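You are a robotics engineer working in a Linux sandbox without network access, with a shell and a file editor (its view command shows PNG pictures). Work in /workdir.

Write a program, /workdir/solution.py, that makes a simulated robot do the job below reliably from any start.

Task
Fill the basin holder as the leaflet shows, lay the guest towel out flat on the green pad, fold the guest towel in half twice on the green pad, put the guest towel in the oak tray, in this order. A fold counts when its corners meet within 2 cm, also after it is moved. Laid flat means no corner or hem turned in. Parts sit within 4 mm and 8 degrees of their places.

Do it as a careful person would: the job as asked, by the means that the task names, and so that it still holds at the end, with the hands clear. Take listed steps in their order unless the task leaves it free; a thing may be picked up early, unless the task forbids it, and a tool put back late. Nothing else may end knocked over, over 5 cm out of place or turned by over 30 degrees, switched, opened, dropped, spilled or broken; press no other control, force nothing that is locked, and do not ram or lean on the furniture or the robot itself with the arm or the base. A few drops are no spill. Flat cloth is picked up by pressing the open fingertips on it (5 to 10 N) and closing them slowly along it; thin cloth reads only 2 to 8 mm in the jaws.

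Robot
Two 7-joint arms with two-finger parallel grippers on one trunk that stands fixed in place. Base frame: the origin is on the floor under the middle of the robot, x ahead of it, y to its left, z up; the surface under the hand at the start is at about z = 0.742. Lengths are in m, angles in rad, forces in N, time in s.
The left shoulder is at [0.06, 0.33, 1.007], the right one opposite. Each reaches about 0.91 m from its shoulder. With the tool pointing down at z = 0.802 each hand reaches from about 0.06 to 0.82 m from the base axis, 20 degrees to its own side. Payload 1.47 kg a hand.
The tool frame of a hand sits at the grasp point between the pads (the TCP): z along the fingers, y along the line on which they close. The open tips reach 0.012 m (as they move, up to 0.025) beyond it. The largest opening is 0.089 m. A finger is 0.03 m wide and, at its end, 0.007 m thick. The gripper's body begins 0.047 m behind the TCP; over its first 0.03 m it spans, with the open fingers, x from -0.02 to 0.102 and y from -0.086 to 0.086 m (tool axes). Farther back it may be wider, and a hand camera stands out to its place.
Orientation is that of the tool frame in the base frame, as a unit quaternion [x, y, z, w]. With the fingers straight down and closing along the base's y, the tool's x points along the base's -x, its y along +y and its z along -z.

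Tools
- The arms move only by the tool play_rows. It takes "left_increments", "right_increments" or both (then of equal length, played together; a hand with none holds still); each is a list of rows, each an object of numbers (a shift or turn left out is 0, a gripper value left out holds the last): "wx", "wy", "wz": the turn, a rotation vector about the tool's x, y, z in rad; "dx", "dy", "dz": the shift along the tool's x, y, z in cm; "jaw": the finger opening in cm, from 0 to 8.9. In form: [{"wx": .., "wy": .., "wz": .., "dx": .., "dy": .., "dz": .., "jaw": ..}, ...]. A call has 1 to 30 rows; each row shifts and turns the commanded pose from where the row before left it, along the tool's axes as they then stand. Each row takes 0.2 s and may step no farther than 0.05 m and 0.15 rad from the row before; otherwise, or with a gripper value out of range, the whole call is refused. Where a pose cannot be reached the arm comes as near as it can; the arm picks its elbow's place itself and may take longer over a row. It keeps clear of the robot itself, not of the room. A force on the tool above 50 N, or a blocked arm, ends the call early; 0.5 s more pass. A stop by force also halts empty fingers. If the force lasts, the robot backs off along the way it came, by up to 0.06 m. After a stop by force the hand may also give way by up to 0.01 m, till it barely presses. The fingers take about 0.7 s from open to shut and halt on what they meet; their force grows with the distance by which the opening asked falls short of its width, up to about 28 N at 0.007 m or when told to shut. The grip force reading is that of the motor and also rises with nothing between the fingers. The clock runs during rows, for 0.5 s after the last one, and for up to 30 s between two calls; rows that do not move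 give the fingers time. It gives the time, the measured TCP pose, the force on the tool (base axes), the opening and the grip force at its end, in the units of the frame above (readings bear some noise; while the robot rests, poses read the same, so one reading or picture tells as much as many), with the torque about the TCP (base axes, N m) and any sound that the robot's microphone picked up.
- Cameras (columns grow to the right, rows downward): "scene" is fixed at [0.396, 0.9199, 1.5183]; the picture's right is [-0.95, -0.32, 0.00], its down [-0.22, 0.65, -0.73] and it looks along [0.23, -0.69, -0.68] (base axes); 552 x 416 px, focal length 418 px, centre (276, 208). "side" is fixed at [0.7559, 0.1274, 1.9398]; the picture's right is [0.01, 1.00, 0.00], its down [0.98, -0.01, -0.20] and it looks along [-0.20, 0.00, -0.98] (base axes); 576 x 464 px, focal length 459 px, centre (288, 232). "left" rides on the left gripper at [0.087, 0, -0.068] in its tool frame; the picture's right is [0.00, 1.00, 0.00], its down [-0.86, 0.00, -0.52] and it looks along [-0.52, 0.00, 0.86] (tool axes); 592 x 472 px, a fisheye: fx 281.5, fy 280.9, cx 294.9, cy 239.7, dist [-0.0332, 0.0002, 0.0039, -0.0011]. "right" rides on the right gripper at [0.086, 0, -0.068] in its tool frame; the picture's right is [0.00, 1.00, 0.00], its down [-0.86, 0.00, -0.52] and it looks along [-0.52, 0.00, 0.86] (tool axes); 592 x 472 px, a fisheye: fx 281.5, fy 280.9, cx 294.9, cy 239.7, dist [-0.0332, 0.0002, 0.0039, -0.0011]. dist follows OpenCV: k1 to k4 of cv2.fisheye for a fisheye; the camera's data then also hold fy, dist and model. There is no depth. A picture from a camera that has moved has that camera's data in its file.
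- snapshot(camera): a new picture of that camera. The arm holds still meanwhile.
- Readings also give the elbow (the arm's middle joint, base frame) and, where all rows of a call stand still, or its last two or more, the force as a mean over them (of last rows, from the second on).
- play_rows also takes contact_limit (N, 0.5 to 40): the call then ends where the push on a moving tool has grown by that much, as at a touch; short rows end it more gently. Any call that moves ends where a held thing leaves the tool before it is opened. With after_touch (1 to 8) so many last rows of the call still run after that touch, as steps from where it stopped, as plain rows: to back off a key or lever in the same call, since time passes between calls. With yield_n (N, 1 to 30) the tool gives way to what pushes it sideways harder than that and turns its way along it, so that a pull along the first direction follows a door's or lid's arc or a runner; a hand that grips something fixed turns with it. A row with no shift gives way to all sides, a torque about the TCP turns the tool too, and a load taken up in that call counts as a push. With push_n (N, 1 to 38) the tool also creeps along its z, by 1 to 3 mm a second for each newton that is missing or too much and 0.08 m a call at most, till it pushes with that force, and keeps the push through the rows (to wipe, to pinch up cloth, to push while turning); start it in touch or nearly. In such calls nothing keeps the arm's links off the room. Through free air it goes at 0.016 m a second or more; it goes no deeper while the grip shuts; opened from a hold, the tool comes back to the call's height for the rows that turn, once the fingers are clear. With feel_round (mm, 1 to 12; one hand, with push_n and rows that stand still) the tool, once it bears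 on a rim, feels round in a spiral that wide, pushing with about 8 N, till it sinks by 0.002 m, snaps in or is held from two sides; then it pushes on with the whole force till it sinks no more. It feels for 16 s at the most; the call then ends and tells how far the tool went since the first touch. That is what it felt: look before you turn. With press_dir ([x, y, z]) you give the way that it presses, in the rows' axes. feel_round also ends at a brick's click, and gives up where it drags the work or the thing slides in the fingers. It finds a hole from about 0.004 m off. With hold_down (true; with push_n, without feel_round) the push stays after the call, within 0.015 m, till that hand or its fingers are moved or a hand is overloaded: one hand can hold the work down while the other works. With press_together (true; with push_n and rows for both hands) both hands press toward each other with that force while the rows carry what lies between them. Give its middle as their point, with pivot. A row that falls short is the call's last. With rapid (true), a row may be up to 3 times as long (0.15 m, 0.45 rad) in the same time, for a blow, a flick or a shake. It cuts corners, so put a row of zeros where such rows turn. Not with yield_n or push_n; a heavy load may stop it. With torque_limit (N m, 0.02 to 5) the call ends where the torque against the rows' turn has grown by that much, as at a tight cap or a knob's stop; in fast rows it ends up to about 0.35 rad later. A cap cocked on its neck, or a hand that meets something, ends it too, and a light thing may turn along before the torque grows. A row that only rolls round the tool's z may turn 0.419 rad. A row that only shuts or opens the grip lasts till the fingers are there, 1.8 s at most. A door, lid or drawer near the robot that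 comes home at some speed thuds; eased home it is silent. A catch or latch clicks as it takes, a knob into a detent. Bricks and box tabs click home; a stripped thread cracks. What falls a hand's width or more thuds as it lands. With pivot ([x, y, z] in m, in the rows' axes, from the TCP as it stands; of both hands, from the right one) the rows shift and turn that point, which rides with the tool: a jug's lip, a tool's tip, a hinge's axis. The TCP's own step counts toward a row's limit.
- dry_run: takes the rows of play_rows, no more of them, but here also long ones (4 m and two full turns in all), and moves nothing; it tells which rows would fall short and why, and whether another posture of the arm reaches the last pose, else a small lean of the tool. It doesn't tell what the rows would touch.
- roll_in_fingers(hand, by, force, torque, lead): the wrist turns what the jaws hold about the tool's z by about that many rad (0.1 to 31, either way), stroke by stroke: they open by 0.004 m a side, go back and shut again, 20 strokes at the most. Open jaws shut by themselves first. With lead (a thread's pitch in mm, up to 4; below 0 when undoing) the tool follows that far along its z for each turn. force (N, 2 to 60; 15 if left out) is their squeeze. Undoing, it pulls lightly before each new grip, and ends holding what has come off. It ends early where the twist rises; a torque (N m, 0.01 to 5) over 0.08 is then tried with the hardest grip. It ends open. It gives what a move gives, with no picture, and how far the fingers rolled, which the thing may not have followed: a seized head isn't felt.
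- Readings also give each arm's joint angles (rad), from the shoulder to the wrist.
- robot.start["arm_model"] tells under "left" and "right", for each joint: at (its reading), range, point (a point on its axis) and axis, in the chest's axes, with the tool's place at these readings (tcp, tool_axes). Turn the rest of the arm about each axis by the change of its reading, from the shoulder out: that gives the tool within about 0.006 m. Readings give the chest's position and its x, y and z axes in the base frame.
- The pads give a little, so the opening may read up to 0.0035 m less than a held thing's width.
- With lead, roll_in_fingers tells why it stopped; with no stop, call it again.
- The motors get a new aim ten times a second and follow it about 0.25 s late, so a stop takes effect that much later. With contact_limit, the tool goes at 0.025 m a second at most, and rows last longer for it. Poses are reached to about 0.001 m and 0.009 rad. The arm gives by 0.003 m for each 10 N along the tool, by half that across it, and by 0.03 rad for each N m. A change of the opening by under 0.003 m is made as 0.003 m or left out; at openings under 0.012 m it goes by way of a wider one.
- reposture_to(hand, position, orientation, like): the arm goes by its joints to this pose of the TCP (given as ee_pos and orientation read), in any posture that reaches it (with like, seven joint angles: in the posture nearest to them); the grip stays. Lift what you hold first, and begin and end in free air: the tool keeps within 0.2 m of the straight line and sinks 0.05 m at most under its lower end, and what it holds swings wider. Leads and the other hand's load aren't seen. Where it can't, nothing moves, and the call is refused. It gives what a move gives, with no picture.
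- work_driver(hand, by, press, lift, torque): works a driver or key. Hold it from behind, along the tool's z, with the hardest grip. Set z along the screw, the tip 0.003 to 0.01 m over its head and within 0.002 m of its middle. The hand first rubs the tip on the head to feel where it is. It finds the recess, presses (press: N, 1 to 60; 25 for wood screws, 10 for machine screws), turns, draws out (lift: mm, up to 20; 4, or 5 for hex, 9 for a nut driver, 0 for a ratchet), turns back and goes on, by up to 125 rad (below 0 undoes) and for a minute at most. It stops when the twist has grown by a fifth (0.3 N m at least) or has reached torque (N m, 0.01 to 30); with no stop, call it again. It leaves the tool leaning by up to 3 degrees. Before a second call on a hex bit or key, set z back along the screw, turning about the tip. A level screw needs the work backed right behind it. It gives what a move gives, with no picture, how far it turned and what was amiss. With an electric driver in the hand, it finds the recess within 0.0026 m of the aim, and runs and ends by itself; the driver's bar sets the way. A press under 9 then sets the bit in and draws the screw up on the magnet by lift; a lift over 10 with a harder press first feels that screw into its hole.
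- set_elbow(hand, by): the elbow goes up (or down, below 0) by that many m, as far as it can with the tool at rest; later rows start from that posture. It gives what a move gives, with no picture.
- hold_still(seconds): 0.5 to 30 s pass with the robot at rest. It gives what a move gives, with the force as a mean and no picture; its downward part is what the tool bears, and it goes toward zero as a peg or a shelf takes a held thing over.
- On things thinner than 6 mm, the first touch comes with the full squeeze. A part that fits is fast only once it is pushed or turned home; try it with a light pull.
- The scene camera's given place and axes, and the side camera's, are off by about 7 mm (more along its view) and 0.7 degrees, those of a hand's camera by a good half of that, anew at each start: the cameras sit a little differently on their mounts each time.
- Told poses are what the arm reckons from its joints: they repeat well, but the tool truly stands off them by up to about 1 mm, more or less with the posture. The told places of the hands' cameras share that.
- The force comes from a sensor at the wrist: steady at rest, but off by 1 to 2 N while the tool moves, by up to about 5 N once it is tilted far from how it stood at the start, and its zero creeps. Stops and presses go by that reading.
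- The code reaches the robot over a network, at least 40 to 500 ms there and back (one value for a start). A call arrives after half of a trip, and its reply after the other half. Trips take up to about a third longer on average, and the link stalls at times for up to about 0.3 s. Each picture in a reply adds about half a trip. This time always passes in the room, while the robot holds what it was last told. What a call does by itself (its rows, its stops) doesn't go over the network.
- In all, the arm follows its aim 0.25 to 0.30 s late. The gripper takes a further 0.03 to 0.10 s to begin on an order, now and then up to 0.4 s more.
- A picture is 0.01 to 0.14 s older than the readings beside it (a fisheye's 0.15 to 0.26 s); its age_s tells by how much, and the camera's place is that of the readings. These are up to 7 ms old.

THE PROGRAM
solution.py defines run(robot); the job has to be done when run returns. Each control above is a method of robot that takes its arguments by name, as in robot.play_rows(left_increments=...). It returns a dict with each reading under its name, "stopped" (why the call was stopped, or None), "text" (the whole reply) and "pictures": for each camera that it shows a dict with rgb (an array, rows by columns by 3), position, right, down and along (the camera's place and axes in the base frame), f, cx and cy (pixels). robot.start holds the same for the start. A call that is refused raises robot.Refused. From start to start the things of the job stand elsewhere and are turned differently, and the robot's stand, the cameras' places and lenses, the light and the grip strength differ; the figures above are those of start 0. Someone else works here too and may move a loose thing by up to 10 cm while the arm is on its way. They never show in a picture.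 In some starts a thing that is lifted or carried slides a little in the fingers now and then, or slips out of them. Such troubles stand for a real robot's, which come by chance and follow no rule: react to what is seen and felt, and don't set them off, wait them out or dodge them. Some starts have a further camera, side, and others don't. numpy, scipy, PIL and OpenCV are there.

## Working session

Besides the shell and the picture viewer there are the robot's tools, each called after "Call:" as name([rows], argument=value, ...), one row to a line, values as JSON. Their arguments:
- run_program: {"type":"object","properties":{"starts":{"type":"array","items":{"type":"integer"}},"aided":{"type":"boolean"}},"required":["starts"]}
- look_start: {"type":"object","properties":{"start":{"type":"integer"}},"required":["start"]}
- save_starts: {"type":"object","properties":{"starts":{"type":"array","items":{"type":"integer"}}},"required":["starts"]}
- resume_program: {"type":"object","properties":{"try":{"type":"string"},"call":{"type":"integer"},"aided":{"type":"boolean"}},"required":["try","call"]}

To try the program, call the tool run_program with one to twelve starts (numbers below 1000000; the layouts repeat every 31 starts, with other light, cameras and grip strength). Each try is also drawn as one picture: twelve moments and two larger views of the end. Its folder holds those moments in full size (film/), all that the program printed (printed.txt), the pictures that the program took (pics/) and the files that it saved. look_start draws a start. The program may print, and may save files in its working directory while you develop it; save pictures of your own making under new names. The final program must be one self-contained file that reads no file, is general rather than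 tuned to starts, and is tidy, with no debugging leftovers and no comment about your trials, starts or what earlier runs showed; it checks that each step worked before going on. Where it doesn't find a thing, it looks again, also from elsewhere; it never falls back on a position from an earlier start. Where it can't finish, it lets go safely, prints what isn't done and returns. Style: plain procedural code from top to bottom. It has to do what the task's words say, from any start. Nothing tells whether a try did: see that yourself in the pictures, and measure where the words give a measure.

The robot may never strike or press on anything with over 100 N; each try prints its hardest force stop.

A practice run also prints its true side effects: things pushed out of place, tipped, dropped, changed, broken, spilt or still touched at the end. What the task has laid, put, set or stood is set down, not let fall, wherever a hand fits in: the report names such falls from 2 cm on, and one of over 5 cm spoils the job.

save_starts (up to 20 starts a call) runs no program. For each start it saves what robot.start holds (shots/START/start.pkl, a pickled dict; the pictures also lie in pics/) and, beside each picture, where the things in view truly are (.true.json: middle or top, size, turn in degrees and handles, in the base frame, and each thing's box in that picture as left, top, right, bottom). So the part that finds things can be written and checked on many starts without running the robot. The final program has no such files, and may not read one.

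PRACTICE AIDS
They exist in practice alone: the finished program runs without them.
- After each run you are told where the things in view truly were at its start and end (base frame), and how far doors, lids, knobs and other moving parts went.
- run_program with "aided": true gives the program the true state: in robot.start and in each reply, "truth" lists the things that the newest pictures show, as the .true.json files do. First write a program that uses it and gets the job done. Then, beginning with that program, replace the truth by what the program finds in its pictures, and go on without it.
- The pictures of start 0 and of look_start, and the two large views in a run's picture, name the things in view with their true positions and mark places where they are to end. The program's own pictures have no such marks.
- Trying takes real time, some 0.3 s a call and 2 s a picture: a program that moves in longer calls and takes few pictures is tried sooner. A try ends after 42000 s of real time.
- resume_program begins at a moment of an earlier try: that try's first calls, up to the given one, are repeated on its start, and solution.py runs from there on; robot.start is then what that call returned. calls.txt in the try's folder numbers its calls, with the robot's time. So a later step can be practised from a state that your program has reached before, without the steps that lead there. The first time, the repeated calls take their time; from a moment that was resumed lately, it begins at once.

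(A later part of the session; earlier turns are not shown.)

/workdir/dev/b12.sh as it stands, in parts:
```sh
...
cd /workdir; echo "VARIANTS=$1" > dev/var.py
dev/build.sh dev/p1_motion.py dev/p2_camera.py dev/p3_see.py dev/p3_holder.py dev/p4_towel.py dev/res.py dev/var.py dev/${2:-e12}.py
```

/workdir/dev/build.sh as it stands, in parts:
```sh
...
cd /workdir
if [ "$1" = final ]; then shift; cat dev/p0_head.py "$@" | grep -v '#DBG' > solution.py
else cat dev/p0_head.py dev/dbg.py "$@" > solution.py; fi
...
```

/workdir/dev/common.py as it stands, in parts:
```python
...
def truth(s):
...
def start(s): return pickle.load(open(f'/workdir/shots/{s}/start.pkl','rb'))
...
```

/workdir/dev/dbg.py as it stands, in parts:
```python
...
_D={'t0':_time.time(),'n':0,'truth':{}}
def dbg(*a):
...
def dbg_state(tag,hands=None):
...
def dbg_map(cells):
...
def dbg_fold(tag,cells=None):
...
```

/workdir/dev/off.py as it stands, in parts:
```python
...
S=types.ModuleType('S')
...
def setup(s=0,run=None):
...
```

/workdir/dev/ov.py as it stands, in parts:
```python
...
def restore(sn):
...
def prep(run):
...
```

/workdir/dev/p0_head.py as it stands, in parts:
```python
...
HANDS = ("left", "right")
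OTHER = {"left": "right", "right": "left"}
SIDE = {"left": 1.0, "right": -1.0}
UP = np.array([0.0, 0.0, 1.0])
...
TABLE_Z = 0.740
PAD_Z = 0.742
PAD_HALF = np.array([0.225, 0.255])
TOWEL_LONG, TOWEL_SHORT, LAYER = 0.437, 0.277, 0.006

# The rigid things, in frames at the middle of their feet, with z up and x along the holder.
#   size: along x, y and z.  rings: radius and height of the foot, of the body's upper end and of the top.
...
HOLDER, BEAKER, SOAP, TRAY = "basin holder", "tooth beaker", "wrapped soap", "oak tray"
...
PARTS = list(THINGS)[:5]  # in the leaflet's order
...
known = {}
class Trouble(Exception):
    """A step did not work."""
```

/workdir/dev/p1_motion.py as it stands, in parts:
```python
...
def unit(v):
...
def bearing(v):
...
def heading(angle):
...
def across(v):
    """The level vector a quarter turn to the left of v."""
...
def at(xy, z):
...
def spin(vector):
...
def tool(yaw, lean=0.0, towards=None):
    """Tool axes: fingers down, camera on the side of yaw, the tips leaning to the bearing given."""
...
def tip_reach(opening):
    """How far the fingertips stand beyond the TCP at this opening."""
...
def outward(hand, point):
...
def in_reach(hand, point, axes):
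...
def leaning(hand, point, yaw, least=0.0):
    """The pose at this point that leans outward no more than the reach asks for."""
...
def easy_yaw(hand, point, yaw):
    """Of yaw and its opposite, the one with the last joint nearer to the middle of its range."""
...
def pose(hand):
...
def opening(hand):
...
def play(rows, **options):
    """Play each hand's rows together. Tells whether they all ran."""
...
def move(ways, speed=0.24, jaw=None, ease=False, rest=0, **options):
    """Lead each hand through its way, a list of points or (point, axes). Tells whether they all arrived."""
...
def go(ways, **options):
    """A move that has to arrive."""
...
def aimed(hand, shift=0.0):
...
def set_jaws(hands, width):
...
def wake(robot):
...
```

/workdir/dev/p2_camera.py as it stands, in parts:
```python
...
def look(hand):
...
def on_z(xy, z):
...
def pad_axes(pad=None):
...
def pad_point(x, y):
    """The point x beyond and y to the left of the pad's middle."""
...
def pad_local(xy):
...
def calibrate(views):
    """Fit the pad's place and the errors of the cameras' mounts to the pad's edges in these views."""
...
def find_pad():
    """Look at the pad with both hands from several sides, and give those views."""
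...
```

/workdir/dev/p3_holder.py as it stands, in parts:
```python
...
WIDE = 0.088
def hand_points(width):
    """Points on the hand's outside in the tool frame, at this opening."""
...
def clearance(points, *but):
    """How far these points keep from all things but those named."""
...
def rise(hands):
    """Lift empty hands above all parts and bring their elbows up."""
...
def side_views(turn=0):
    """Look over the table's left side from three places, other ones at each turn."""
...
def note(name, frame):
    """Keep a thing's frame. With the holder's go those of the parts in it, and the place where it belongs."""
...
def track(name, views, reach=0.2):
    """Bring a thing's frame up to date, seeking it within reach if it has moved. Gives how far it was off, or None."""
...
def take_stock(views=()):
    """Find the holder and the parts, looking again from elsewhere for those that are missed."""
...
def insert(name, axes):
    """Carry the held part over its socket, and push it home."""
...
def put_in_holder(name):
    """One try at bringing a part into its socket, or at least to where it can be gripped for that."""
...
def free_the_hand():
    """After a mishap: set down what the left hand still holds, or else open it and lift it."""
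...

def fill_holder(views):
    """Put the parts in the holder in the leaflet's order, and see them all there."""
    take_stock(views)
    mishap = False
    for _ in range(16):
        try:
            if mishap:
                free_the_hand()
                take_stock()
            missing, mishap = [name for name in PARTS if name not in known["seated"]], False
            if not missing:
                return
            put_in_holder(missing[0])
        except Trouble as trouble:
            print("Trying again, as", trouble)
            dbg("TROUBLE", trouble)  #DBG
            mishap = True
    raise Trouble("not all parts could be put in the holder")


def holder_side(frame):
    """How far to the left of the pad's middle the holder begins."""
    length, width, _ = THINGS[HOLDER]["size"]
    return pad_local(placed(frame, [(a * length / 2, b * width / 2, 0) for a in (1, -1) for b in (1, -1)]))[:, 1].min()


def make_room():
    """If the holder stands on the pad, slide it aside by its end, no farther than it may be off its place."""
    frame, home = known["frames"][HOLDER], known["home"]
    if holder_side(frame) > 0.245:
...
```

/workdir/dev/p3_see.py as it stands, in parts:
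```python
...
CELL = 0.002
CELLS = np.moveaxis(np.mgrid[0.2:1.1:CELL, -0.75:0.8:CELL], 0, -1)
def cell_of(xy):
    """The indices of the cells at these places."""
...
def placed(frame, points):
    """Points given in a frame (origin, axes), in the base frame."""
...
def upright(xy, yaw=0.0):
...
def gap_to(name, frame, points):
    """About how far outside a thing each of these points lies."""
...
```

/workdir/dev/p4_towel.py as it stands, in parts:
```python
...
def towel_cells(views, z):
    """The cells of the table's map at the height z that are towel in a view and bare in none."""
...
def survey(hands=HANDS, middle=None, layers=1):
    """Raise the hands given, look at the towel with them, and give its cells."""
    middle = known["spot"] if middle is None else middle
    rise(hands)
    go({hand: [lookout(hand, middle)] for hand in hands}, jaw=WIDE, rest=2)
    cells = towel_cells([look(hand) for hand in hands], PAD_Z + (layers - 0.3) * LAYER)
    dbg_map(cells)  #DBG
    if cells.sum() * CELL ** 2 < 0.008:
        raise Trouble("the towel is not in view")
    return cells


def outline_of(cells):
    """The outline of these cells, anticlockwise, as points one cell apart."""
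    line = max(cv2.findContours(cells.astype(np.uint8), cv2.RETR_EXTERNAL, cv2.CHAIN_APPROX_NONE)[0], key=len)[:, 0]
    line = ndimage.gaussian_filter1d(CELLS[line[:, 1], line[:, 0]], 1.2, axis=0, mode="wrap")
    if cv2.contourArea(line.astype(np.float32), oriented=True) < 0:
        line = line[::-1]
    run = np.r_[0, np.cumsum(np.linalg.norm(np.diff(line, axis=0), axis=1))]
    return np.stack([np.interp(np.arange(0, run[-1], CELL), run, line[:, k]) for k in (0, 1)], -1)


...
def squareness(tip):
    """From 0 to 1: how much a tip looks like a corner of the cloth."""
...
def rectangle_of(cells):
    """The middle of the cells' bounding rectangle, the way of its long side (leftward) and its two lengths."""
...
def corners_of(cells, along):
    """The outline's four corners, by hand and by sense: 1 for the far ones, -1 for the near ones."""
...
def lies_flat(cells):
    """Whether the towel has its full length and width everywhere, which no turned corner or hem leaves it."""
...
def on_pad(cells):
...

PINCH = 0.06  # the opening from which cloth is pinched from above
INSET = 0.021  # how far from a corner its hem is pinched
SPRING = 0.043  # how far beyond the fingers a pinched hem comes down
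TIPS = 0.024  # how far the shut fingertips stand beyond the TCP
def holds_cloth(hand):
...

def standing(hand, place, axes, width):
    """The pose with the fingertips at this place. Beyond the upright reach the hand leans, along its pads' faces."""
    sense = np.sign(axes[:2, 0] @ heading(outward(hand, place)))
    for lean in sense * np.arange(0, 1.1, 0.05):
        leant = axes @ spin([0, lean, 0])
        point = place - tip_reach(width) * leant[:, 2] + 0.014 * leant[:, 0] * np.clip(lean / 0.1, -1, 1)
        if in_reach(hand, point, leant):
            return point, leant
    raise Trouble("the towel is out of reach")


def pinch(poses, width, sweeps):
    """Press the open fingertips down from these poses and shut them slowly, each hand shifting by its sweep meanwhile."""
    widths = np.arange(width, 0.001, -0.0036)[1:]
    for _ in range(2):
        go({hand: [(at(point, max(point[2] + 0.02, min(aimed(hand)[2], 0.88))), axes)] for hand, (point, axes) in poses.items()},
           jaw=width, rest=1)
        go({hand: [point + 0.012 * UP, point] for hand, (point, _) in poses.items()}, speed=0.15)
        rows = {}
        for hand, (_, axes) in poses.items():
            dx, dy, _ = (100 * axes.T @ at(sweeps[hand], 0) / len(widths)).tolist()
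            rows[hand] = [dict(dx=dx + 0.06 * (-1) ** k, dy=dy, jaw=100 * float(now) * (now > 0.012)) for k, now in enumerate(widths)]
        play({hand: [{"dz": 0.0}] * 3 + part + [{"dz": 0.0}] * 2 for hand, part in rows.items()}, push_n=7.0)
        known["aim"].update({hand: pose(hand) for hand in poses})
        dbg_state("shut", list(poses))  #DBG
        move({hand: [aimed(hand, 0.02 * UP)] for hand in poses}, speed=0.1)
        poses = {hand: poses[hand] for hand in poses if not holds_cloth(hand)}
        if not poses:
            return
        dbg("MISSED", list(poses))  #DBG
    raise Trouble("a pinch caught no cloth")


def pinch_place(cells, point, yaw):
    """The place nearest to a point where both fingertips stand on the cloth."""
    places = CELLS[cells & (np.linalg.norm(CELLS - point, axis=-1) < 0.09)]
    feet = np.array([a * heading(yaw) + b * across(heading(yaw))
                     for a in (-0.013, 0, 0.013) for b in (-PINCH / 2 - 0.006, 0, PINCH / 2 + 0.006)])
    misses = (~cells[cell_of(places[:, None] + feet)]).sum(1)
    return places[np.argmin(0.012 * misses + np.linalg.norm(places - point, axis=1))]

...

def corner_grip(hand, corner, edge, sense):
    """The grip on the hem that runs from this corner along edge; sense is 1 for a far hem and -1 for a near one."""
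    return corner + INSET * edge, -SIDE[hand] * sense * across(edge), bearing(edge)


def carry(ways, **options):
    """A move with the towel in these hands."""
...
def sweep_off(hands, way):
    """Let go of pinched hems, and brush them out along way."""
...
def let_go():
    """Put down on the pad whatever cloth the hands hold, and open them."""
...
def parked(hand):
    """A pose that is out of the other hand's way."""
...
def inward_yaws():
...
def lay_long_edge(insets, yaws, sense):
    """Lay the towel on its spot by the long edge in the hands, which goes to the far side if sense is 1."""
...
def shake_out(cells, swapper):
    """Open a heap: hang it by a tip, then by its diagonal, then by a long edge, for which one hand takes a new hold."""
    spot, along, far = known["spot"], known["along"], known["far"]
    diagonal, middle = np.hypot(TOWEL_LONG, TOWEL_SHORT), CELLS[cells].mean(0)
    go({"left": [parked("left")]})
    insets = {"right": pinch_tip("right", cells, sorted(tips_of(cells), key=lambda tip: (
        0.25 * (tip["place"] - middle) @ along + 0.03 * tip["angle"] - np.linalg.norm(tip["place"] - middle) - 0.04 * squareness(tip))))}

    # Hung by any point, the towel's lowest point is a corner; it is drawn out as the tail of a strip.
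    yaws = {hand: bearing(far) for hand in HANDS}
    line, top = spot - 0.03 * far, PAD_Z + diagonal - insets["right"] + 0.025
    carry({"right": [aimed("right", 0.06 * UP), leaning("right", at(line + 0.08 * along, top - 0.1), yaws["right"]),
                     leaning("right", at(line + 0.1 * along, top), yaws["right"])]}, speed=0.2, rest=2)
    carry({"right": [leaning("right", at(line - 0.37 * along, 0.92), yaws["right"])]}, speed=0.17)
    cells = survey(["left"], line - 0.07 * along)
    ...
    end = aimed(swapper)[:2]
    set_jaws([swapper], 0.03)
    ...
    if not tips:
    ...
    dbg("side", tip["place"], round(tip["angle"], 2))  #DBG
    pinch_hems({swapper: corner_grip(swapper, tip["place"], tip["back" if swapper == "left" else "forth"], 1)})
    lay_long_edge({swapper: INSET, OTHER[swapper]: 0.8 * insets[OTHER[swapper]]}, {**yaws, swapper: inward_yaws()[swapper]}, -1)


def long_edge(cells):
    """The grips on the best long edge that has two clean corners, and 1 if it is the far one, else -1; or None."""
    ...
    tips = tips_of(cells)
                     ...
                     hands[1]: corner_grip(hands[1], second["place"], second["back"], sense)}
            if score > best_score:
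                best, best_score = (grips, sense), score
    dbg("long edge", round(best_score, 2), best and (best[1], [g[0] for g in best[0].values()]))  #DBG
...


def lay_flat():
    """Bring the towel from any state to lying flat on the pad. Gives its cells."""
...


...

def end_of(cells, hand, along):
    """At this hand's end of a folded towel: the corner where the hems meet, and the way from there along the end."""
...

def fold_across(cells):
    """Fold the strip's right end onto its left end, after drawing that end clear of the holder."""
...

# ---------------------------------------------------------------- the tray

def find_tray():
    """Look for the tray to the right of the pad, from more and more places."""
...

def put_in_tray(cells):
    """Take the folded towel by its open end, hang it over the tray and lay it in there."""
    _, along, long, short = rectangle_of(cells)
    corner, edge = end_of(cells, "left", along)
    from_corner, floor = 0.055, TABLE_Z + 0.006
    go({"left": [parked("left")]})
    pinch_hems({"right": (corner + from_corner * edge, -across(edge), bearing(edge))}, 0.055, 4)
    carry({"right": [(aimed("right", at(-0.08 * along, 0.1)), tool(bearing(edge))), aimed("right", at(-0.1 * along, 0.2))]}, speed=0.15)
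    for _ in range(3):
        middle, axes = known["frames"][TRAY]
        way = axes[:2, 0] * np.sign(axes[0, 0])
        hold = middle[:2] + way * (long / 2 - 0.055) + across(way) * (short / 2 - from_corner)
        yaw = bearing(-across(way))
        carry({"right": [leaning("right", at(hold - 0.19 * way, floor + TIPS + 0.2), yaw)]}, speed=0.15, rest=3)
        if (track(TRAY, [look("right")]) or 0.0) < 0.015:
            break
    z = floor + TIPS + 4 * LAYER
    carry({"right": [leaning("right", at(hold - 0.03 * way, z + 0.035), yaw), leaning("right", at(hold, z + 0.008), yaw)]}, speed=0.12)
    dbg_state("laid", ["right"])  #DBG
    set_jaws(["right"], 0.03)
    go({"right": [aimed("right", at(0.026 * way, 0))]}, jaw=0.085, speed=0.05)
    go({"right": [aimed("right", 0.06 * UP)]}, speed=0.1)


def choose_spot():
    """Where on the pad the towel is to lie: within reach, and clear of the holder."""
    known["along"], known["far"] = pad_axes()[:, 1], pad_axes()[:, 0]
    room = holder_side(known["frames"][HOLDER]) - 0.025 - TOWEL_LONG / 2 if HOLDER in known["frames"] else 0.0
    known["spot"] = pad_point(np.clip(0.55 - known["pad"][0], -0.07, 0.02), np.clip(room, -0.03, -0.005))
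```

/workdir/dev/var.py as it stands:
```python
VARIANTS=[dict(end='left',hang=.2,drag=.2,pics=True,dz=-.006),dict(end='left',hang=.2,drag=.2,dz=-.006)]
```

View /workdir/v/a.png

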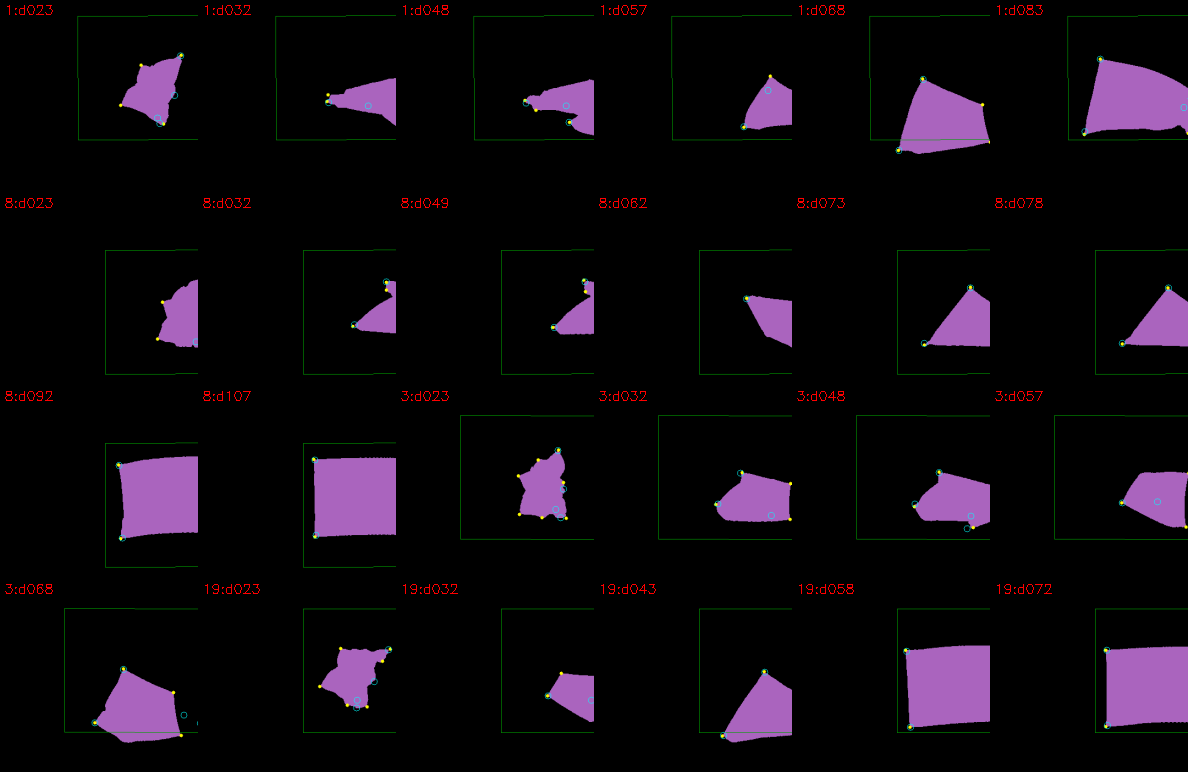

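```bash
cd /workdir; for s in 2 3 8 10 13 16 19; do dev/lg.sh 019_start$s | grep -B1 "flat?" | grep -v "^--" | cut -c1-150 | sed "s/^/$s /"; done; dev/lg.sh 019_start13 85 101 | cut -c1-200;  dev/lg.sh 019_start19 86 102 | cut -c1-200
```

```text
2 125s c57 seen T [[.701,.159,.749],[.424,.163,.746],[.537,-.234,.753],[.66,-.273,.75]] .88 .778
2 125s c57 flat? [.44  .422] [.282 .191] [.364 .198] [.444 .282]
2 152s c73 seen T [[.422,.161,.75],[.699,.162,.746],[.7,-.273,.745],[.426,-.272,.746]] 1.0 .753
2 152s c73 flat? [.44  .435] [.281 .278] [.436 .28 ] [.44  .289]
3 224s c98 seen T [[.426,-.186,.754],[.699,-.187,.745],[.703,.243,.748],[.431,.24,.756]] 1.0 .756
3 224s c98 flat? [.432 .431] [.279 .278] [.43  .278] [.434 .289]
8 243s c92 seen T [[.693,-.328,.745],[.42,-.323,.748],[.409,.095,.745],[.673,.105,.751]] .97 .757
8 243s c92 flat? [.437 .43 ] [.27  .277] [.414 .271] [.436 .291]
8 272s c107 seen T [[.426,-.325,.749],[.691,-.32,.747],[.693,.113,.745],[.418,.111,.753]] 1.0 .753
8 272s c107 flat? [.44 .44] [.281 .27 ] [.432 .278] [.441 .286]
10 138s c61 seen T [[.692,.186,.745],[.416,.19,.748],[.463,-.211,.745],[.655,-.245,.75]] .91 .781
10 138s c61 flat? [.439 .402] [.282 .23 ] [.401 .234] [.437 .287]
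10 167s c77 seen T [[.415,.213,.754],[.691,.212,.745],[.691,-.223,.745],[.413,-.22,.749]] 1.0 .755
10 167s c77 flat? [.438 .437] [.28  .282] [.436 .279] [.44  .287]
13 133s c57 seen T [[.7,.288,.745],[.425,.31,.754],[.367,-.093,.742],[.634,-.142,.745]] .97 .763
13 133s c57 flat? [.436 .41 ] [.28  .274] [.416 .264] [.435 .296]
13 162s c73 seen T [[.425,.31,.753],[.702,.314,.745],[.703,-.122,.745],[.43,-.122,.756]] 1.0 .756
13 162s c73 flat? [.441 .435] [.28 .28] [.436 .278] [.44  .285]
16 121s c57 seen T [[.691,.188,.746],[.417,.197,.75],[.459,-.194,.745],[.625,-.237,.745]] .83 .785
16 121s c57 flat? [.434 .365] [.278 .226] [.367 .132] [.436 .282]
16 150s c73 seen T [[.42,.208,.751],[.696,.211,.745],[.696,-.225,.745],[.42,-.224,.752]] 1.0 .753
16 150s c73 flat? [.44  .439] [.28 .28] [.438 .276] [.443 .285]
19 126s c58 seen T [[.699,.123,.749],[.423,.108,.749],[.439,-.308,.752],[.71,-.311,.752]] .99 .764
19 126s c58 flat? [.438 .42 ] [.28  .281] [.426 .274] [.437 .291]
19 152s c72 seen T [[.428,.112,.754],[.702,.115,.745],[.706,-.321,.745],[.431,-.317,.745]] .98 .757
19 152s c72 flat? [.438 .434] [.278 .278] [.434 .273] [.441 .288]
181s c85 seen T [[.425,.31,.752],[.429,.313,.76],[.429,-.106,.765],[.43,-.122,.756]] .52 .765
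181s c85 == fold1 rect [.497,.095] .000 .443 .148 pair [4,3,8] pair [-1,16,9] open .52 top .765
190s c88 shut r[.483,-.084,.772] F[-.7,-6.0,6.1] o7.5 T [[.425,.31,.752],[.429,.313,.76],[.438,-.093,.777],[.446,-.099,.768]] .49 .777
196s c92 seen T [[.435,.181,.752],[.44,.182,.759],[.446,-.11,.957],[.435,-.124,.944]] .38 .971
196s c92 tail [.436 .183] [.999 .032]
201s c94 over r[.493,.134,.799] F[.4,.0,.3] o6.8 T [[.433,.181,.748],[.439,.182,.758],[.443,.135,.784],[.443,.129,.787]] .27 .809
209s c101 seen T [[.433,.181,.747],[.438,.182,.755],[.438,.161,.757],[.433,.153,.76]] .27 .784
209s c101 == fold2 rect [.506,.074] .080 .223 .145 MAX 29 rel [[5,1],[5,-20],[0,-28]] open .27 top .784
175s c86 seen T [[.427,.112,.752],[.434,.121,.756],[.428,-.305,.761],[.431,-.317,.745]] .5 .764
175s c86 == fold1 rect [.5,-.098] -.012 .446 .151 pair [7,9,4] pair [-3,12,16] open .5 top .764
185s c89 shut r[.488,-.277,.773] F[-1.2,-5.5,6.1] o12.1 T [[.427,.112,.752],[.434,.121,.756],[.436,-.29,.78],[.451,-.305,.745]] .47 .78
191s c93 seen T [[.429,.046,.751],[.437,.053,.755],[.439,-.26,.97],[.442,-.301,.934]] .4 .97
191s c93 tail [.432 .056] [ .997 -.072]
196s c95 over r[.491,.001,.797] F[.0,-.7,.1] o11.2 T [[.428,.046,.749],[.436,.053,.754],[.437,.006,.801],[.447,-.027,.777]] .26 .801
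204s c102 seen T [[.428,.046,.745],[.436,.053,.75],[.432,.042,.757],[.435,.034,.768]] .26 .79
204s c102 == fold2 rect [.501,-.056] .000 .222 .140 MAX 19 rel [[8,7],[4,-4],[7,-12]] open .26 top .79
```

```bash
cd /workdir; python3 dev/mont.py v/a.png 3 0.7 shots/0/pics/000_scene.png shots/8/pics/000_scene.png shots/19/pics/000_scene.png shots/23/pics/000_scene.png shots/13/pics/000_scene.png shots/27/pics/000_scene.png
```

```text
(no output)
```

View /workdir/v/a.png

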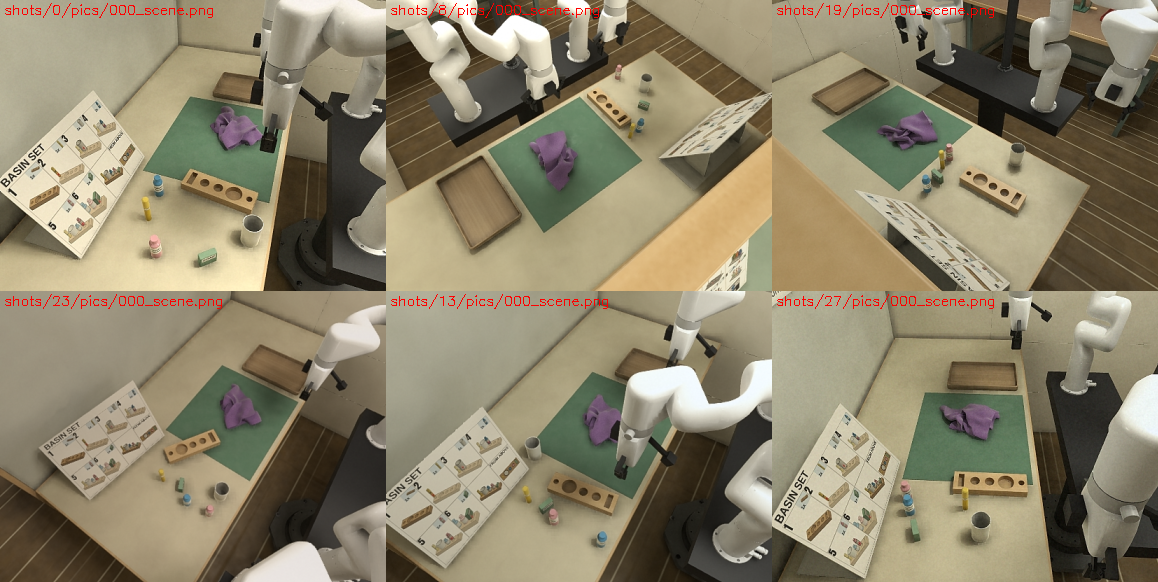

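```bash
cd /workdir
cp dev/p4_towel.py dev/old2_p4_towel.txt
python3 - <<'E'
s=open('dev/p4_towel.py').read()
def rep(a,b):
    global s
    assert s.count(a)==1,(s.count(a),a)
    s=s.replace(a,b)
def between(a,b,new):
    global s
    i=s.index(a); j=s.index(b,i) if b else len(s)
    s=s[:i]+new+s[j:]
between('def standing(','def corner_grip(','''def standing(hand, place, axes, width):
    """The pose with the fingertips at this place, or None. Beyond the upright reach it leans, along the pads' faces."""
    sense = np.sign(axes[:2, 0] @ heading(outward(hand, place)))
    for lean in sense * np.arange(0, 1.1, 0.05):
        leant = axes @ spin([0, lean, 0])
        point = place - tip_reach(width) * leant[:, 2] + 0.014 * leant[:, 0] * np.clip(lean / 0.1, -1, 1)
        if in_reach(hand, point, leant):
            lowest = at(point, point[2] - place[2] + PAD_Z + 0.003), leant
            return (point, leant) if clearance(placed(lowest, hand_points(width))) > 0.002 else None
    return None


def pinch(poses, width, sweeps):
    """Press the open fingertips down from these poses and shut them slowly, each hand shifting by its sweep meanwhile.

    Tells whether they all hold cloth."""
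    go({hand: [(at(point, max(point[2] + 0.02, min(aimed(hand)[2], 0.88))), axes)] for hand, (point, axes) in poses.items()},
       jaw=width, rest=1)
    go({hand: [point + 0.012 * UP, point] for hand, (point, _) in poses.items()}, speed=0.15)
    rows, widths = {}, np.arange(width, 0.001, -0.0036)[1:]
    for hand, (_, axes) in poses.items():
        dx, dy, _ = (100 * axes.T @ at(sweeps[hand], 0) / len(widths)).tolist()
        rows[hand] = [dict(dx=dx + 0.06 * (-1) ** k, dy=dy, jaw=100 * float(now) * (now > 0.012)) for k, now in enumerate(widths)]
    play({hand: [{"dz": 0.0}] * 3 + part + [{"dz": 0.0}] * 2 for hand, part in rows.items()}, push_n=7.0)
    known["aim"].update({hand: pose(hand) for hand in poses})
    dbg_state("shut", list(poses))  #DBG
    move({hand: [aimed(hand, 0.02 * UP)] for hand in poses}, speed=0.1)
    if not all(holds_cloth(hand) for hand in poses): dbg("MISSED", list(poses))  #DBG
    return all(holds_cloth(hand) for hand in poses)


def top_pose(hand, cells, point, yaw, layers):
    """The pose nearest to a point that has both fingertips on the cloth, or None."""
    places = CELLS[cells & (np.linalg.norm(CELLS - point, axis=-1) < 0.09)]
    feet = np.array([a * heading(yaw) + b * across(heading(yaw))
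                     for a in (-0.013, 0, 0.013) for b in (-PINCH / 2 - 0.006, 0, PINCH / 2 + 0.006)])
    misses = (~cells[cell_of(places[:, None] + feet)]).sum(1)
    place = places[np.argmin(0.02 * misses + np.linalg.norm(places - point, axis=1))]
    return standing(hand, at(place, PAD_Z + 0.014 + layers * LAYER), tool(yaw), PINCH)


def hem_pose(hand, point, inward, yaw, width=HEM_PINCH, layers=1):
    """The pose with one fingertip on the pad just outside a hem and the other on the cloth, or None."""
    thickness = layers * (LAYER - 0.0005)
    tilt = np.arcsin(thickness / width)
    place = at(point + inward * (width / 2 * np.cos(tilt) - 0.003), PAD_Z + thickness / 2 + 0.008)
    return standing(hand, place, tool(yaw, tilt, bearing(inward)), width)


def pinch_hems(grips, width=HEM_PINCH, layers=1):
    """Pinch the hem at each hand's (point, way inward, yaw): the outer finger sweeps it against the inner one."""
    poses = {hand: hem_pose(hand, *grip, width, layers) for hand, grip in grips.items()}
    if None in poses.values():
        raise Trouble("a hem of the towel is out of reach")
    if not pinch(poses, width, {hand: grip[1] * width / 2 for hand, grip in grips.items()}):
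        raise Trouble("a pinch caught no cloth")


def pinch_tip(hand, cells, tips):
    """Pinch the first of these tips that the hand can get at, in one way after the other. Gives how far in the hold is."""
    for tip in tips:
        place, inward = tip["place"], tip["inward"]
        yaw = easy_yaw(hand, place, bearing(across(inward)))
        ways = [(hem_pose(hand, place, inward, yaw, PINCH, 1.3), inward * PINCH / 2),
                (top_pose(hand, cells, place, outward(hand, place), 2), np.zeros(2)),
                (hem_pose(hand, place, inward, yaw, PINCH, 2.6), inward * PINCH / 2)]
        for way, sweep in ways:
            dbg("tip", place, round(tip["angle"], 2), way and way[0], sweep)  #DBG
            if way and pinch({hand: way}, PINCH, {hand: sweep}):
                return 0.01 + np.linalg.norm(way[0][:2] + 0.7 * sweep - place)
    raise Trouble("no tip of the towel could be pinched")


''')
rep('''PINCH = 0.06  # the opening from which cloth is pinched from above
''','''PINCH, HEM_PINCH = 0.06, 0.045  # the openings from which cloth is pinched at a tip, and at a hem
''')
rep('''0.03 * tip["angle"] - np.linalg.norm(tip["place"] - middle) - 0.04 * squareness(tip))))}''','''0.03 * tip["angle"] - np.linalg.norm(tip["place"] - middle) - 0.04 * squareness(tip))))}''')
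rep('''    pinch_hems({swapper: corner_grip(swapper, tip["place"], tip["back" if swapper == "left" else "forth"], 1)})
    lay_long_edge({swapper: INSET, OTHER[swapper]: 0.8 * insets[OTHER[swapper]]}, {**yaws, swapper: inward_yaws()[swapper]}, -1)
''','''    grip = corner_grip(swapper, tip["place"], tip["back" if swapper == "left" else "forth"], 1)
    if hem_pose(swapper, *grip):
        pinch_hems({swapper: grip})
        insets[swapper], yaws[swapper] = INSET, inward_yaws()[swapper]
    else:
        insets[swapper] = pinch_tip(swapper, cells, [tip])
    lay_long_edge(insets, yaws, -1)
''')
rep('''            if score > best_score:
''','''            if score > best_score and all(hem_pose(hand, *grip) for hand, grip in grips.items()):
''')
between('def lay_flat(','def end_of(','''def tray_view():
    """Look down into the tray with the right hand."""
    rise(["right"])
    go({"right": [leaning("right", at(known["frames"][TRAY][0] - [0.08, 0, 0], 0.98), 0.0, 0.3)]}, jaw=WIDE, rest=2)
    return look("right")


def fetch_towel():
    """Look for the towel at the tray, and bring it back to the pad by a pinch in its middle."""
    views = [tray_view()]
    track(TRAY, views)
    cells = towel_cells(views, PAD_Z + 3 * LAYER)
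    depth = ndimage.distance_transform_edt(cells) * CELL
    for _ in range(6):
        place = CELLS[np.unravel_index(depth.argmax(), depth.shape)]
        way = top_pose("right", cells, place, outward("right", place), 7) if depth.max() > 0.02 else None
        if way and pinch({"right": way}, PINCH, {"right": np.zeros(2)}):
            top = PAD_Z + TIPS + TOWEL_LONG
            carry({"right": [leaning("right", at(xy, top), 0.0) for xy in (place, known["spot"] + 0.08 * known["along"])]}, speed=0.2)
            carry({"right": [leaning("right", at(known["spot"] - 0.1 * known["along"], 0.81), 0.0)]}, speed=0.2)
            set_jaws(["right"], 0.05)
            return
        depth[np.linalg.norm(CELLS - place, axis=-1) < 0.03] = 0
    raise Trouble("the towel was not found")


def lay_flat():
    """Bring the towel from any state to lying flat on the pad. Gives its cells."""
    heaps = 0
    for _ in range(12):
        try:
            cells = survey()
            if np.count_nonzero(pad_local(CELLS[cells])[:, 1] > -PAD_HALF[1]) < max(2000, 0.7 * cells.sum()):
                fetch_towel()
                continue
            if lies_flat(cells) and on_pad(cells):
                return cells
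            edge = long_edge(cells)
            if edge is None:
                heaps += 1
                shake_out(cells, HANDS[heaps % 3 == 0])
            else:
                pinch_hems(edge[0])
                lay_long_edge({hand: INSET for hand in HANDS}, inward_yaws(), -edge[1])
        except Trouble as trouble:
            print("Trying again, as", trouble)
            dbg("TROUBLE", trouble)  #DBG
            let_go()
    raise Trouble("the towel does not come to lie flat")


# ---------------------------------------------------------------- folding

# The second fold and the way to the tray push the inner layers out at the corners, and draw the top layer back.
# So the first fold leaves the upper layer a little short at the right end, and the second one goes a little far.
SHORTFALL = {"left": -0.002, "right": 0.008}
OVERREACH = 0.009


def fold_over(holds, way, yaws, layers, apexes):
    """Bring pinched hems over these apexes to these holds, and let them down there."""
    z = PAD_Z + TIPS + 2 * layers * LAYER
    carry({hand: [leaning(hand, apexes[hand], yaws[hand]), leaning(hand, at(hold - 0.025 * way, z + 0.025), yaws[hand]),
                  leaning(hand, at(hold, z + 0.01), yaws[hand])] for hand, hold in holds.items()}, speed=0.12)
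    dbg_state("over", list(holds))  #DBG
    sweep_off(list(holds), way)


def check_size(cells, length, width, slack):
    """Make sure that the folded towel is no bigger than it should be, nor much smaller."""
    _, _, long, short = rectangle_of(cells)
    if not (-0.02 < long - length < slack and -0.012 < short - width < 0.011):
        raise Trouble("the folded towel measures %.3f by %.3f m" % (long, short))


def fold_lengthwise(cells):
    """Fold the flat towel's far edge onto its near edge. Gives the strip's cells."""
    corners = corners_of(cells, known["along"])
    pinch_hems({hand: corner_grip(hand, corners[hand, 1], unit(corners[OTHER[hand], 1] - corners[hand, 1]), 1) for hand in HANDS})
    along = unit(corners["left", -1] - corners["right", -1])
    holds = {hand: corners[hand, -1] - SIDE[hand] * (INSET + SHORTFALL[hand]) * along - (SPRING - 0.003) * across(along)
             for hand in HANDS}
    apexes = {hand: at((aimed(hand)[:2] + hold) / 2, PAD_Z + TIPS + 0.005 + np.linalg.norm(aimed(hand)[:2] - hold) / 2)
              for hand, hold in holds.items()}
    fold_over(holds, across(along), {hand: bearing(-SIDE[hand] * along) for hand in HANDS}, 1, apexes)
    cells = survey(layers=2)
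    dbg_fold("fold1", cells)  #DBG
    check_size(cells, TOWEL_LONG, STRIP, 0.02)
    return cells


''')
rep('''    if cells.sum() * CELL ** 2 < 0.008:
        raise Trouble("the towel is not in view")
''','')
rep('''    line = max(cv2.findContours''','''    if cells.sum() * CELL ** 2 < 0.005:
        raise Trouble("the towel is not in view")
    line = max(cv2.findContours''')
between('def fold_across(','# ---------------------------------------------------------------- the tray','''def corner_view(cells, along, floor):
    """Look at the twice folded towel's four corners from the side; its open end lies toward along."""
    corner, edge = end_of(cells, "left", along)
    axes = tool(bearing(across(along)), 0.6, bearing(-across(along)))
    point = at(corner + 0.05 * (across(along) - along), floor + 0.093)
    rise(["right"])
    go({"left": [parked("left")], "right": [(point + 0.09 * UP, axes)]}, jaw=WIDE)
    go({"right": [point]}, speed=0.12, rest=3)
    view = look("right")
    dbg("corner_view", [corner.tolist(), along.tolist(), floor, _D["n"]])  #DBG
    go({"right": [point + 0.09 * UP]})
    return view


def fold_across(cells):
    """Fold the strip's right end onto its left end, after drawing that end clear of the holder. Gives the new cells."""
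    along, from_corner = rectangle_of(cells)[1], 0.06
    corner, edge = end_of(cells, "right", along)
    pinch_hems({"right": (corner + from_corner * edge, across(edge), bearing(edge))}, 0.05, 2)
    height = TOWEL_LONG / 2 - 0.02
    top = aimed("right")[:2] - along * max(0, known["spot"][1] - 0.04)
    carry({"right": [(at(top, PAD_Z + TIPS + height), tool(bearing(-across(along))))]}, speed=0.1)
    cells = survey(["left"], top + 0.25 * along, 2)
    corner, edge = end_of(cells, "left", along)
    dbg("tail", corner, edge, top)  #DBG
    along = unit(corner + from_corner * edge - top)
    hold = corner + from_corner * edge + (OVERREACH - SPRING) * along
    go({"left": [parked("left")]})
    fold_over({"right": hold}, along, {"right": bearing(edge)}, 2, {"right": at(hold - 0.18 * along, PAD_Z + TIPS + height - 0.01)})
    cells = survey(layers=4)
    dbg_fold("fold2", cells)  #DBG
    check_size(cells, PACKET, STRIP, 0.018)
    corner_view(cells, rectangle_of(cells)[1], PAD_Z)
    return cells


''')
between('def put_in_tray(','def choose_spot(','''def put_in_tray(cells):
    """Take the folded towel by its open end, hang it over the tray and lay it in there."""
    _, along, long, short = rectangle_of(cells)
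    corner, edge = end_of(cells, "left", along)
    from_corner, floor, width = 0.055, TABLE_Z + 0.006, 0.06
    width = (0.06, 0.072)[int(known["spot"][0] * 1e6 + _D.get("cycle", 0)) % 2]; dbg("== width", width)  #DBG
    go({"right": [(at(corner + from_corner * edge - 0.03 * along, 0.92), tool(bearing(edge)))]})
    pinch_hems({"right": (corner + from_corner * edge + 0.004 * along, -across(edge), bearing(edge))}, width, 4)
    if opening("right") < 0.0105:
        raise Trouble("the fingers hold only some of the towel's layers")
    carry({"right": [(aimed("right", at(-0.08 * along, 0.1)), tool(bearing(edge))), aimed("right", at(-0.1 * along, 0.2))]}, speed=0.15)
    for _ in range(3):
        middle, axes = known["frames"][TRAY]
        way = axes[:2, 0] * np.sign(axes[0, 0])
        hold = middle[:2] + way * (long / 2 - width + 0.005) + across(way) * (short / 2 - from_corner - 0.006)
        yaw = bearing(-across(way))
        carry({"right": [leaning("right", at(hold - 0.19 * way, floor + TIPS + 0.2), yaw)]}, speed=0.15, rest=3)
        if (track(TRAY, [look("right")]) or 0.0) < 0.015:
            break
    z = floor + TIPS + 4 * LAYER
    carry({"right": [leaning("right", at(hold - 0.03 * way, z + 0.035), yaw), leaning("right", at(hold, z + 0.008), yaw)]}, speed=0.12)
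    dbg_state("laid", ["right"])  #DBG
    set_jaws(["right"], 0.03)
    go({"right": [aimed("right", at(0.026 * way, 0))]}, jaw=0.085, speed=0.05)
    go({"right": [aimed("right", 0.06 * UP)]}, speed=0.1)

    views = [tray_view()]
    track(TRAY, views)
    cells = towel_cells(views, floor + 3.7 * LAYER)
    dbg_map(cells); dbg_fold("tray", cells)  #DBG
    check_size(cells, PACKET, STRIP, 0.018)
    if gap_to(TRAY, known["frames"][TRAY], on_z(CELLS[cells], floor)).min() < -0.001:
        raise Trouble("the towel lies on the tray's rim")
    along = rectangle_of(cells)[1]
    corner_view(cells, along * np.sign(along @ way), floor)


''')
open('dev/p4_towel.py','w').write(s)

s=open('dev/p0_head.py').read()
rep('''TOWEL_LONG, TOWEL_SHORT, LAYER = 0.437, 0.277, 0.006
''','''TOWEL_LONG, TOWEL_SHORT, LAYER = 0.437, 0.277, 0.006
STRIP, PACKET = 0.145, 0.222  # the towel's width after the first fold, and its length after the second
''')
open('dev/p0_head.py','w').write(s)

s=open('dev/p3_holder.py').read()
between('def fill_holder(','def holder_side(','')
s=s.rstrip('\n')+'''


def fill_holder(views):
    """Put the parts in the holder in the leaflet's order, clear the pad, and see them all in their sockets."""
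    take_stock(views)
    mishap = cleared = False
    for _ in range(18):
        try:
            if mishap:
                free_the_hand()
                take_stock()
            missing, mishap = [name for name in PARTS if name not in known["seated"]], False
            if missing:
                put_in_holder(missing[0])
            elif cleared:
                return
            else:
                make_room()
                take_stock()
                cleared = True
        except Trouble as trouble:
            print("Trying again, as", trouble)
            dbg("TROUBLE", trouble)  #DBG
            mishap = True
    raise Trouble("not all parts could be put in the holder")


'''
open('dev/p3_holder.py','w').write(s)
E
cat > dev/p5_main.py <<'E'

# ---------------------------------------------------------------- the job

def fold_and_store(left_to_do):
    """Lay the towel flat, fold it twice and put it in the tray. A step that fails its check sends it back to the first."""
    steps = list(left_to_do)
    for _ in range(5):
        left_to_do[:] = steps
        cells = lay_flat()
        dbg_fold("flat", cells)  #DBG
        left_to_do.pop(0)
        try:
            cells = fold_across(fold_lengthwise(cells))
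            left_to_do.pop(0)
            put_in_tray(cells)
            _D["cycle"] = _D.get("cycle", 0) + 1  #DBG
            if _D["cycle"] < CYCLES: continue  #DBG
            left_to_do.pop(0)
            return
        except Trouble as trouble:
            print("Beginning anew with the towel, as", trouble)
            dbg("TROUBLE", trouble)  #DBG
            let_go()
    raise Trouble("the towel could not be folded well")


def run(robot):
    left_to_do = ["fill the basin holder", "lay the towel flat", "fold the towel twice", "put the towel in the tray"]
    wake(robot)
    if "truth" in robot.start: _D['truth'].update({t['name']: t for t in robot.start['truth']})  #DBG
    try:
        views = find_pad()
        go({"right": [parked("right")]})
        views += side_views()
        calibrate(views)
        fill_holder([view for view in views if view["hand"] == "left"])
        left_to_do.pop(0)
        go({"left": [parked("left")]})
        find_tray()
        choose_spot()
        dbg("spot", pad_local(known["spot"]), holder_side(known["frames"][HOLDER]))  #DBG
        fold_and_store(left_to_do)
    except Trouble as trouble:
        print("Stopping, as", trouble)
        dbg("FAILED", trouble)  #DBG
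    print("Not done: " + ", ".join(left_to_do) if left_to_do else "All done.")
E
cat > dev/b.sh <<'E'
#!/bin/bash
# b.sh [final] | b.sh CYCLES
cd /workdir; P="dev/p1_motion.py dev/p2_camera.py dev/p3_see.py dev/p3_holder.py dev/p4_towel.py dev/p5_main.py"
if [ "$1" = final ]; then dev/build.sh final $P; else echo "CYCLES=${1:-1}" > dev/var.py; dev/build.sh $P dev/var.py; fi
E
chmod +x dev/b.sh; dev/b.sh 2; grep -h "shut r" runs/019_*/log.txt | tail -0; for s in 2 3 8 10 13 16 19; do grep "shut r" runs/019_start$s/log.txt | tail -2 | sed 's/.* o/o/' | tr '\n' ' '; done
cat > /tmp/h3.py <<'E'
import sys; sys.path.insert(0,'dev')
from ov import *
K=S.known
for s in (23,20,7,18,55,26,25,10,13,29):
    sn=prep(f'018_start{s}'); restore(sn[max(sn)]); S.note(S.TRAY,S.upright(S.pad_point(-.04,-.39))); S.choose_spot(); out=[]
    for h in S.HANDS:
      for sense in (1,-1):
        for dy in (0,.008):
          c=K['spot']+[sense*.1385+.01,S.SIDE[h]*(.2185+dy)]
          p=S.hem_pose(h,*S.corner_grip(h,c,np.array([0,-S.SIDE[h]]),sense)); out.append('X' if p is None else round(float(p[1][1,2]),2))
    print(s,K['pad'][:2],round(S.holder_side(K['frames'][S.HOLDER]),3),S.pad_local(K['frames'][S.HOLDER][0]),S.pad_local(K['spot']),out)
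E
python3 /tmp/h3.py
```

```text
1839 solution.py
o8.5 o13.7 o7.6 o8.9 o14.1 o16.0 o8.5 o14.0 o7.5 o16.1 o8.3 o15.7 o12.1 o14.1 23 [ 0.6785 -0.0502] 0.201 [0.0643 0.3044] [-0.07 -0.03] [-0.56, -0.52, 0.0, 0.0, 0.15, 0.15, 0.0, 0.0]
20 [0.6782 0.0497] 0.262 [-0.0796  0.3074] [-0.07  -0.005] [-0.25, -0.25, 0.0, 0.0, 0.43, 0.43, 0.0, 0.0]
7 [ 0.5795 -0.0992] 0.177 [-0.082   0.2739] [-0.0295 -0.03  ] [-0.0, -0.0, 0.0, 0.0, 0.0, 0.0, 0.0, 0.0]
18 [ 0.628  -0.0497] 0.248 [-0.0373  0.3068] [-0.07  -0.005] [-0.0, -0.0, 0.0, 0.0, 0.0, 0.0, 0.0, 0.0]
55 [ 0.5276 -0.1001] 0.221 [-0.1543  0.3439] [ 0.02   -0.0226] [-0.0, -0.0, 0.0, 0.0, 0.0, 0.0, 0.0, 0.0]
26 [ 0.6778 -0.0497] 0.261 [-0.1032  0.3048] [-0.07  -0.005] [-0.48, -0.43, 0.0, 0.0, 0.2, 0.15, 0.0, 0.0]
25 [ 0.5284 -0.0996] 0.306 [-0.0351  0.3419] [ 0.02  -0.005] [-0.0, -0.0, 0.0, 0.0, 0.0, 0.0, 0.0, 0.0]
10 [0.5283 0.0002] 0.266 [-0.0925  0.3092] [ 0.02  -0.005] [-0.0, -0.0, 0.0, 0.0, 0.0, 0.0, 0.0, 0.0]
13 [0.6275 0.0996] 0.277 [-0.0653  0.3293] [-0.07  -0.005] [-0.0, -0.0, 0.0, 0.0, 0.0, 0.0, 0.0, 0.0]
29 [ 0.5782 -0.0502] 0.29 [-0.0694  0.3302] [-0.0282 -0.005 ] [-0.0, -0.0, 0.0, 0.0, 0.0, 0.0, 0.0, 0.0]
```

```bash
cd /workdir; grep -h "nudge\|END" runs/018_start{7,23,55,18,20}/log.txt | cut -c1-150; cat > /tmp/h4.py <<'E'
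import sys; sys.path.insert(0,'dev')
from ov import *
K=S.known; ims=[]
for s in range(31):
    T=truth(s); setup(s)
    p=T['green pad']['top'] if 'green pad' in T else np.array(T['towel tray']['top'])+[.04,.39,0]
    K['pad']=np.array([p[0],p[1],0]); h=T['basin holder']
    home=(S.at(h['centre'],.741),S.spin(np.radians(h['yaw'])*S.UP))
    if S.holder_side(home)>.245: continue
    goals=[(S.at(home[0][:2]+shift*S.pad_axes()[:,1],.741),S.spin(t*S.UP)@home[1]) for shift in np.arange(0,.0421,.007) for t in np.linspace(-.36,.36,13)]
    g=max(goals,key=lambda g:min(S.holder_side(g),.26))
    c=S.pad_local(S.placed(g,[(a*.1215,b*.036,0) for a in(1,-1) for b in(1,-1)]))
    print(s,p[:2],S.pad_local(home[0]),h['yaw'],round(S.holder_side(home),3),'->',round(S.holder_side(g),3),c[np.argsort(c[:,1])[:2]].round(3).tolist())
E
python3 /tmp/h4.py
```

```text
[198/622 c114] nudge 0.1766839828654625 0.2538865646864145 [0.406 0.234 0.77 ]
[224/719 c123] nudged ERR hold[-2, 0, 2] tilt0 foot0.74 yaw-0.6
[208/671 c111] nudge 0.14586500033838548 0.20124370112060622 [0.674 0.128 0.77 ]
[224/736 c119] nudged ERR hold[0, -1, 1] tilt1 foot0.74 yaw0.2
[235/773 c125] END ['toothbrush tube', 'tooth beaker', 'mouthwash bottle', 'hand cream bottle', 'wrapped soap'] 0.20044564022384223
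[275/893 c132] nudge 0.17585266179245113 0.2197799290501333 [0.384 0.093 0.769]
[293/952 c140] nudged ERR hold[0, -1, 0] tilt1 foot0.74 yaw0.6
[306/985 c147] END ['toothbrush tube', 'tooth beaker', 'mouthwash bottle', 'hand cream bottle', 'wrapped soap'] 0.22153346279455824
[300/929 c157] END ['toothbrush tube', 'tooth beaker', 'mouthwash bottle', 'hand cream bottle', 'wrapped soap'] 0.24770845169673703
[249/857 c128] nudge 0.20214263277558273 0.2622259776165682 [0.7   0.343 0.771]
[266/919 c136] nudged ERR hold[1, 2, 2] tilt0 foot0.74 yaw-0.5
[274/942 c142] END ['toothbrush tube', 'tooth beaker', 'mouthwash bottle', 'hand cream bottle', 'wrapped soap'] 0.2583673604521911
0 [0.578, 0.05] [-0.06  0.27] -7.0 0.219 -> 0.262 [[0.061, 0.262], [-0.182, 0.262]]
5 [0.628, 0.05] [-0.014  0.265] -107.0 0.138 -> 0.189 [[-0.06, 0.189], [-0.117, 0.233]]
6 [0.578, -0.05] [-0.02   0.271] -41.0 0.164 -> 0.237 [[0.081, 0.237], [0.106, 0.304]]
7 [0.578, -0.1] [-0.081  0.274] 147.0 0.178 -> 0.255 [[0.03, 0.255], [-0.207, 0.307]]
9 [0.528 0.   ] [-0.028  0.264] 123.0 0.142 -> 0.205 [[0.048, 0.205], [0.091, 0.263]]
12 [0.628, -0.05] [-0.079  0.286] 132.0 0.172 -> 0.24 [[0.012, 0.24], [0.045, 0.304]]
14 [0.628, 0.0] [-0.104  0.283] 17.0 0.213 -> 0.261 [[0.017, 0.261], [-0.226, 0.261]]
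18 [0.628, -0.05] [-0.037  0.305] 12.0 0.245 -> 0.265 [[0.083, 0.265], [-0.16, 0.273]]
20 [0.678, 0.05] [-0.08   0.265] 15.0 0.199 -> 0.261 [[-0.201, 0.261], [0.042, 0.267]]
22 [0.578, -0.05] [-0.026  0.285] 152.0 0.196 -> 0.262 [[0.09, 0.262], [-0.151, 0.293]]
23 [0.678, -0.05] [0.066 0.263] -122.0 0.141 -> 0.203 [[-0.009, 0.203], [-0.052, 0.26]]
24 [0.528, -0.1] [-0.154  0.301] -84.0 0.176 -> 0.221 [[-0.12, 0.221], [-0.192, 0.222]]
27 [0.528, 0.0] [-0.078  0.271] 0.0 0.235 -> 0.263 [[0.043, 0.263], [-0.2, 0.263]]
28 [0.628, 0.0] [-0.034  0.263] 3.0 0.221 -> 0.261 [[0.087, 0.261], [-0.156, 0.263]]
30 [0.628, 0.0] [-0.023  0.271] -83.0 0.146 -> 0.191 [[-0.059, 0.191], [0.013, 0.192]]
```

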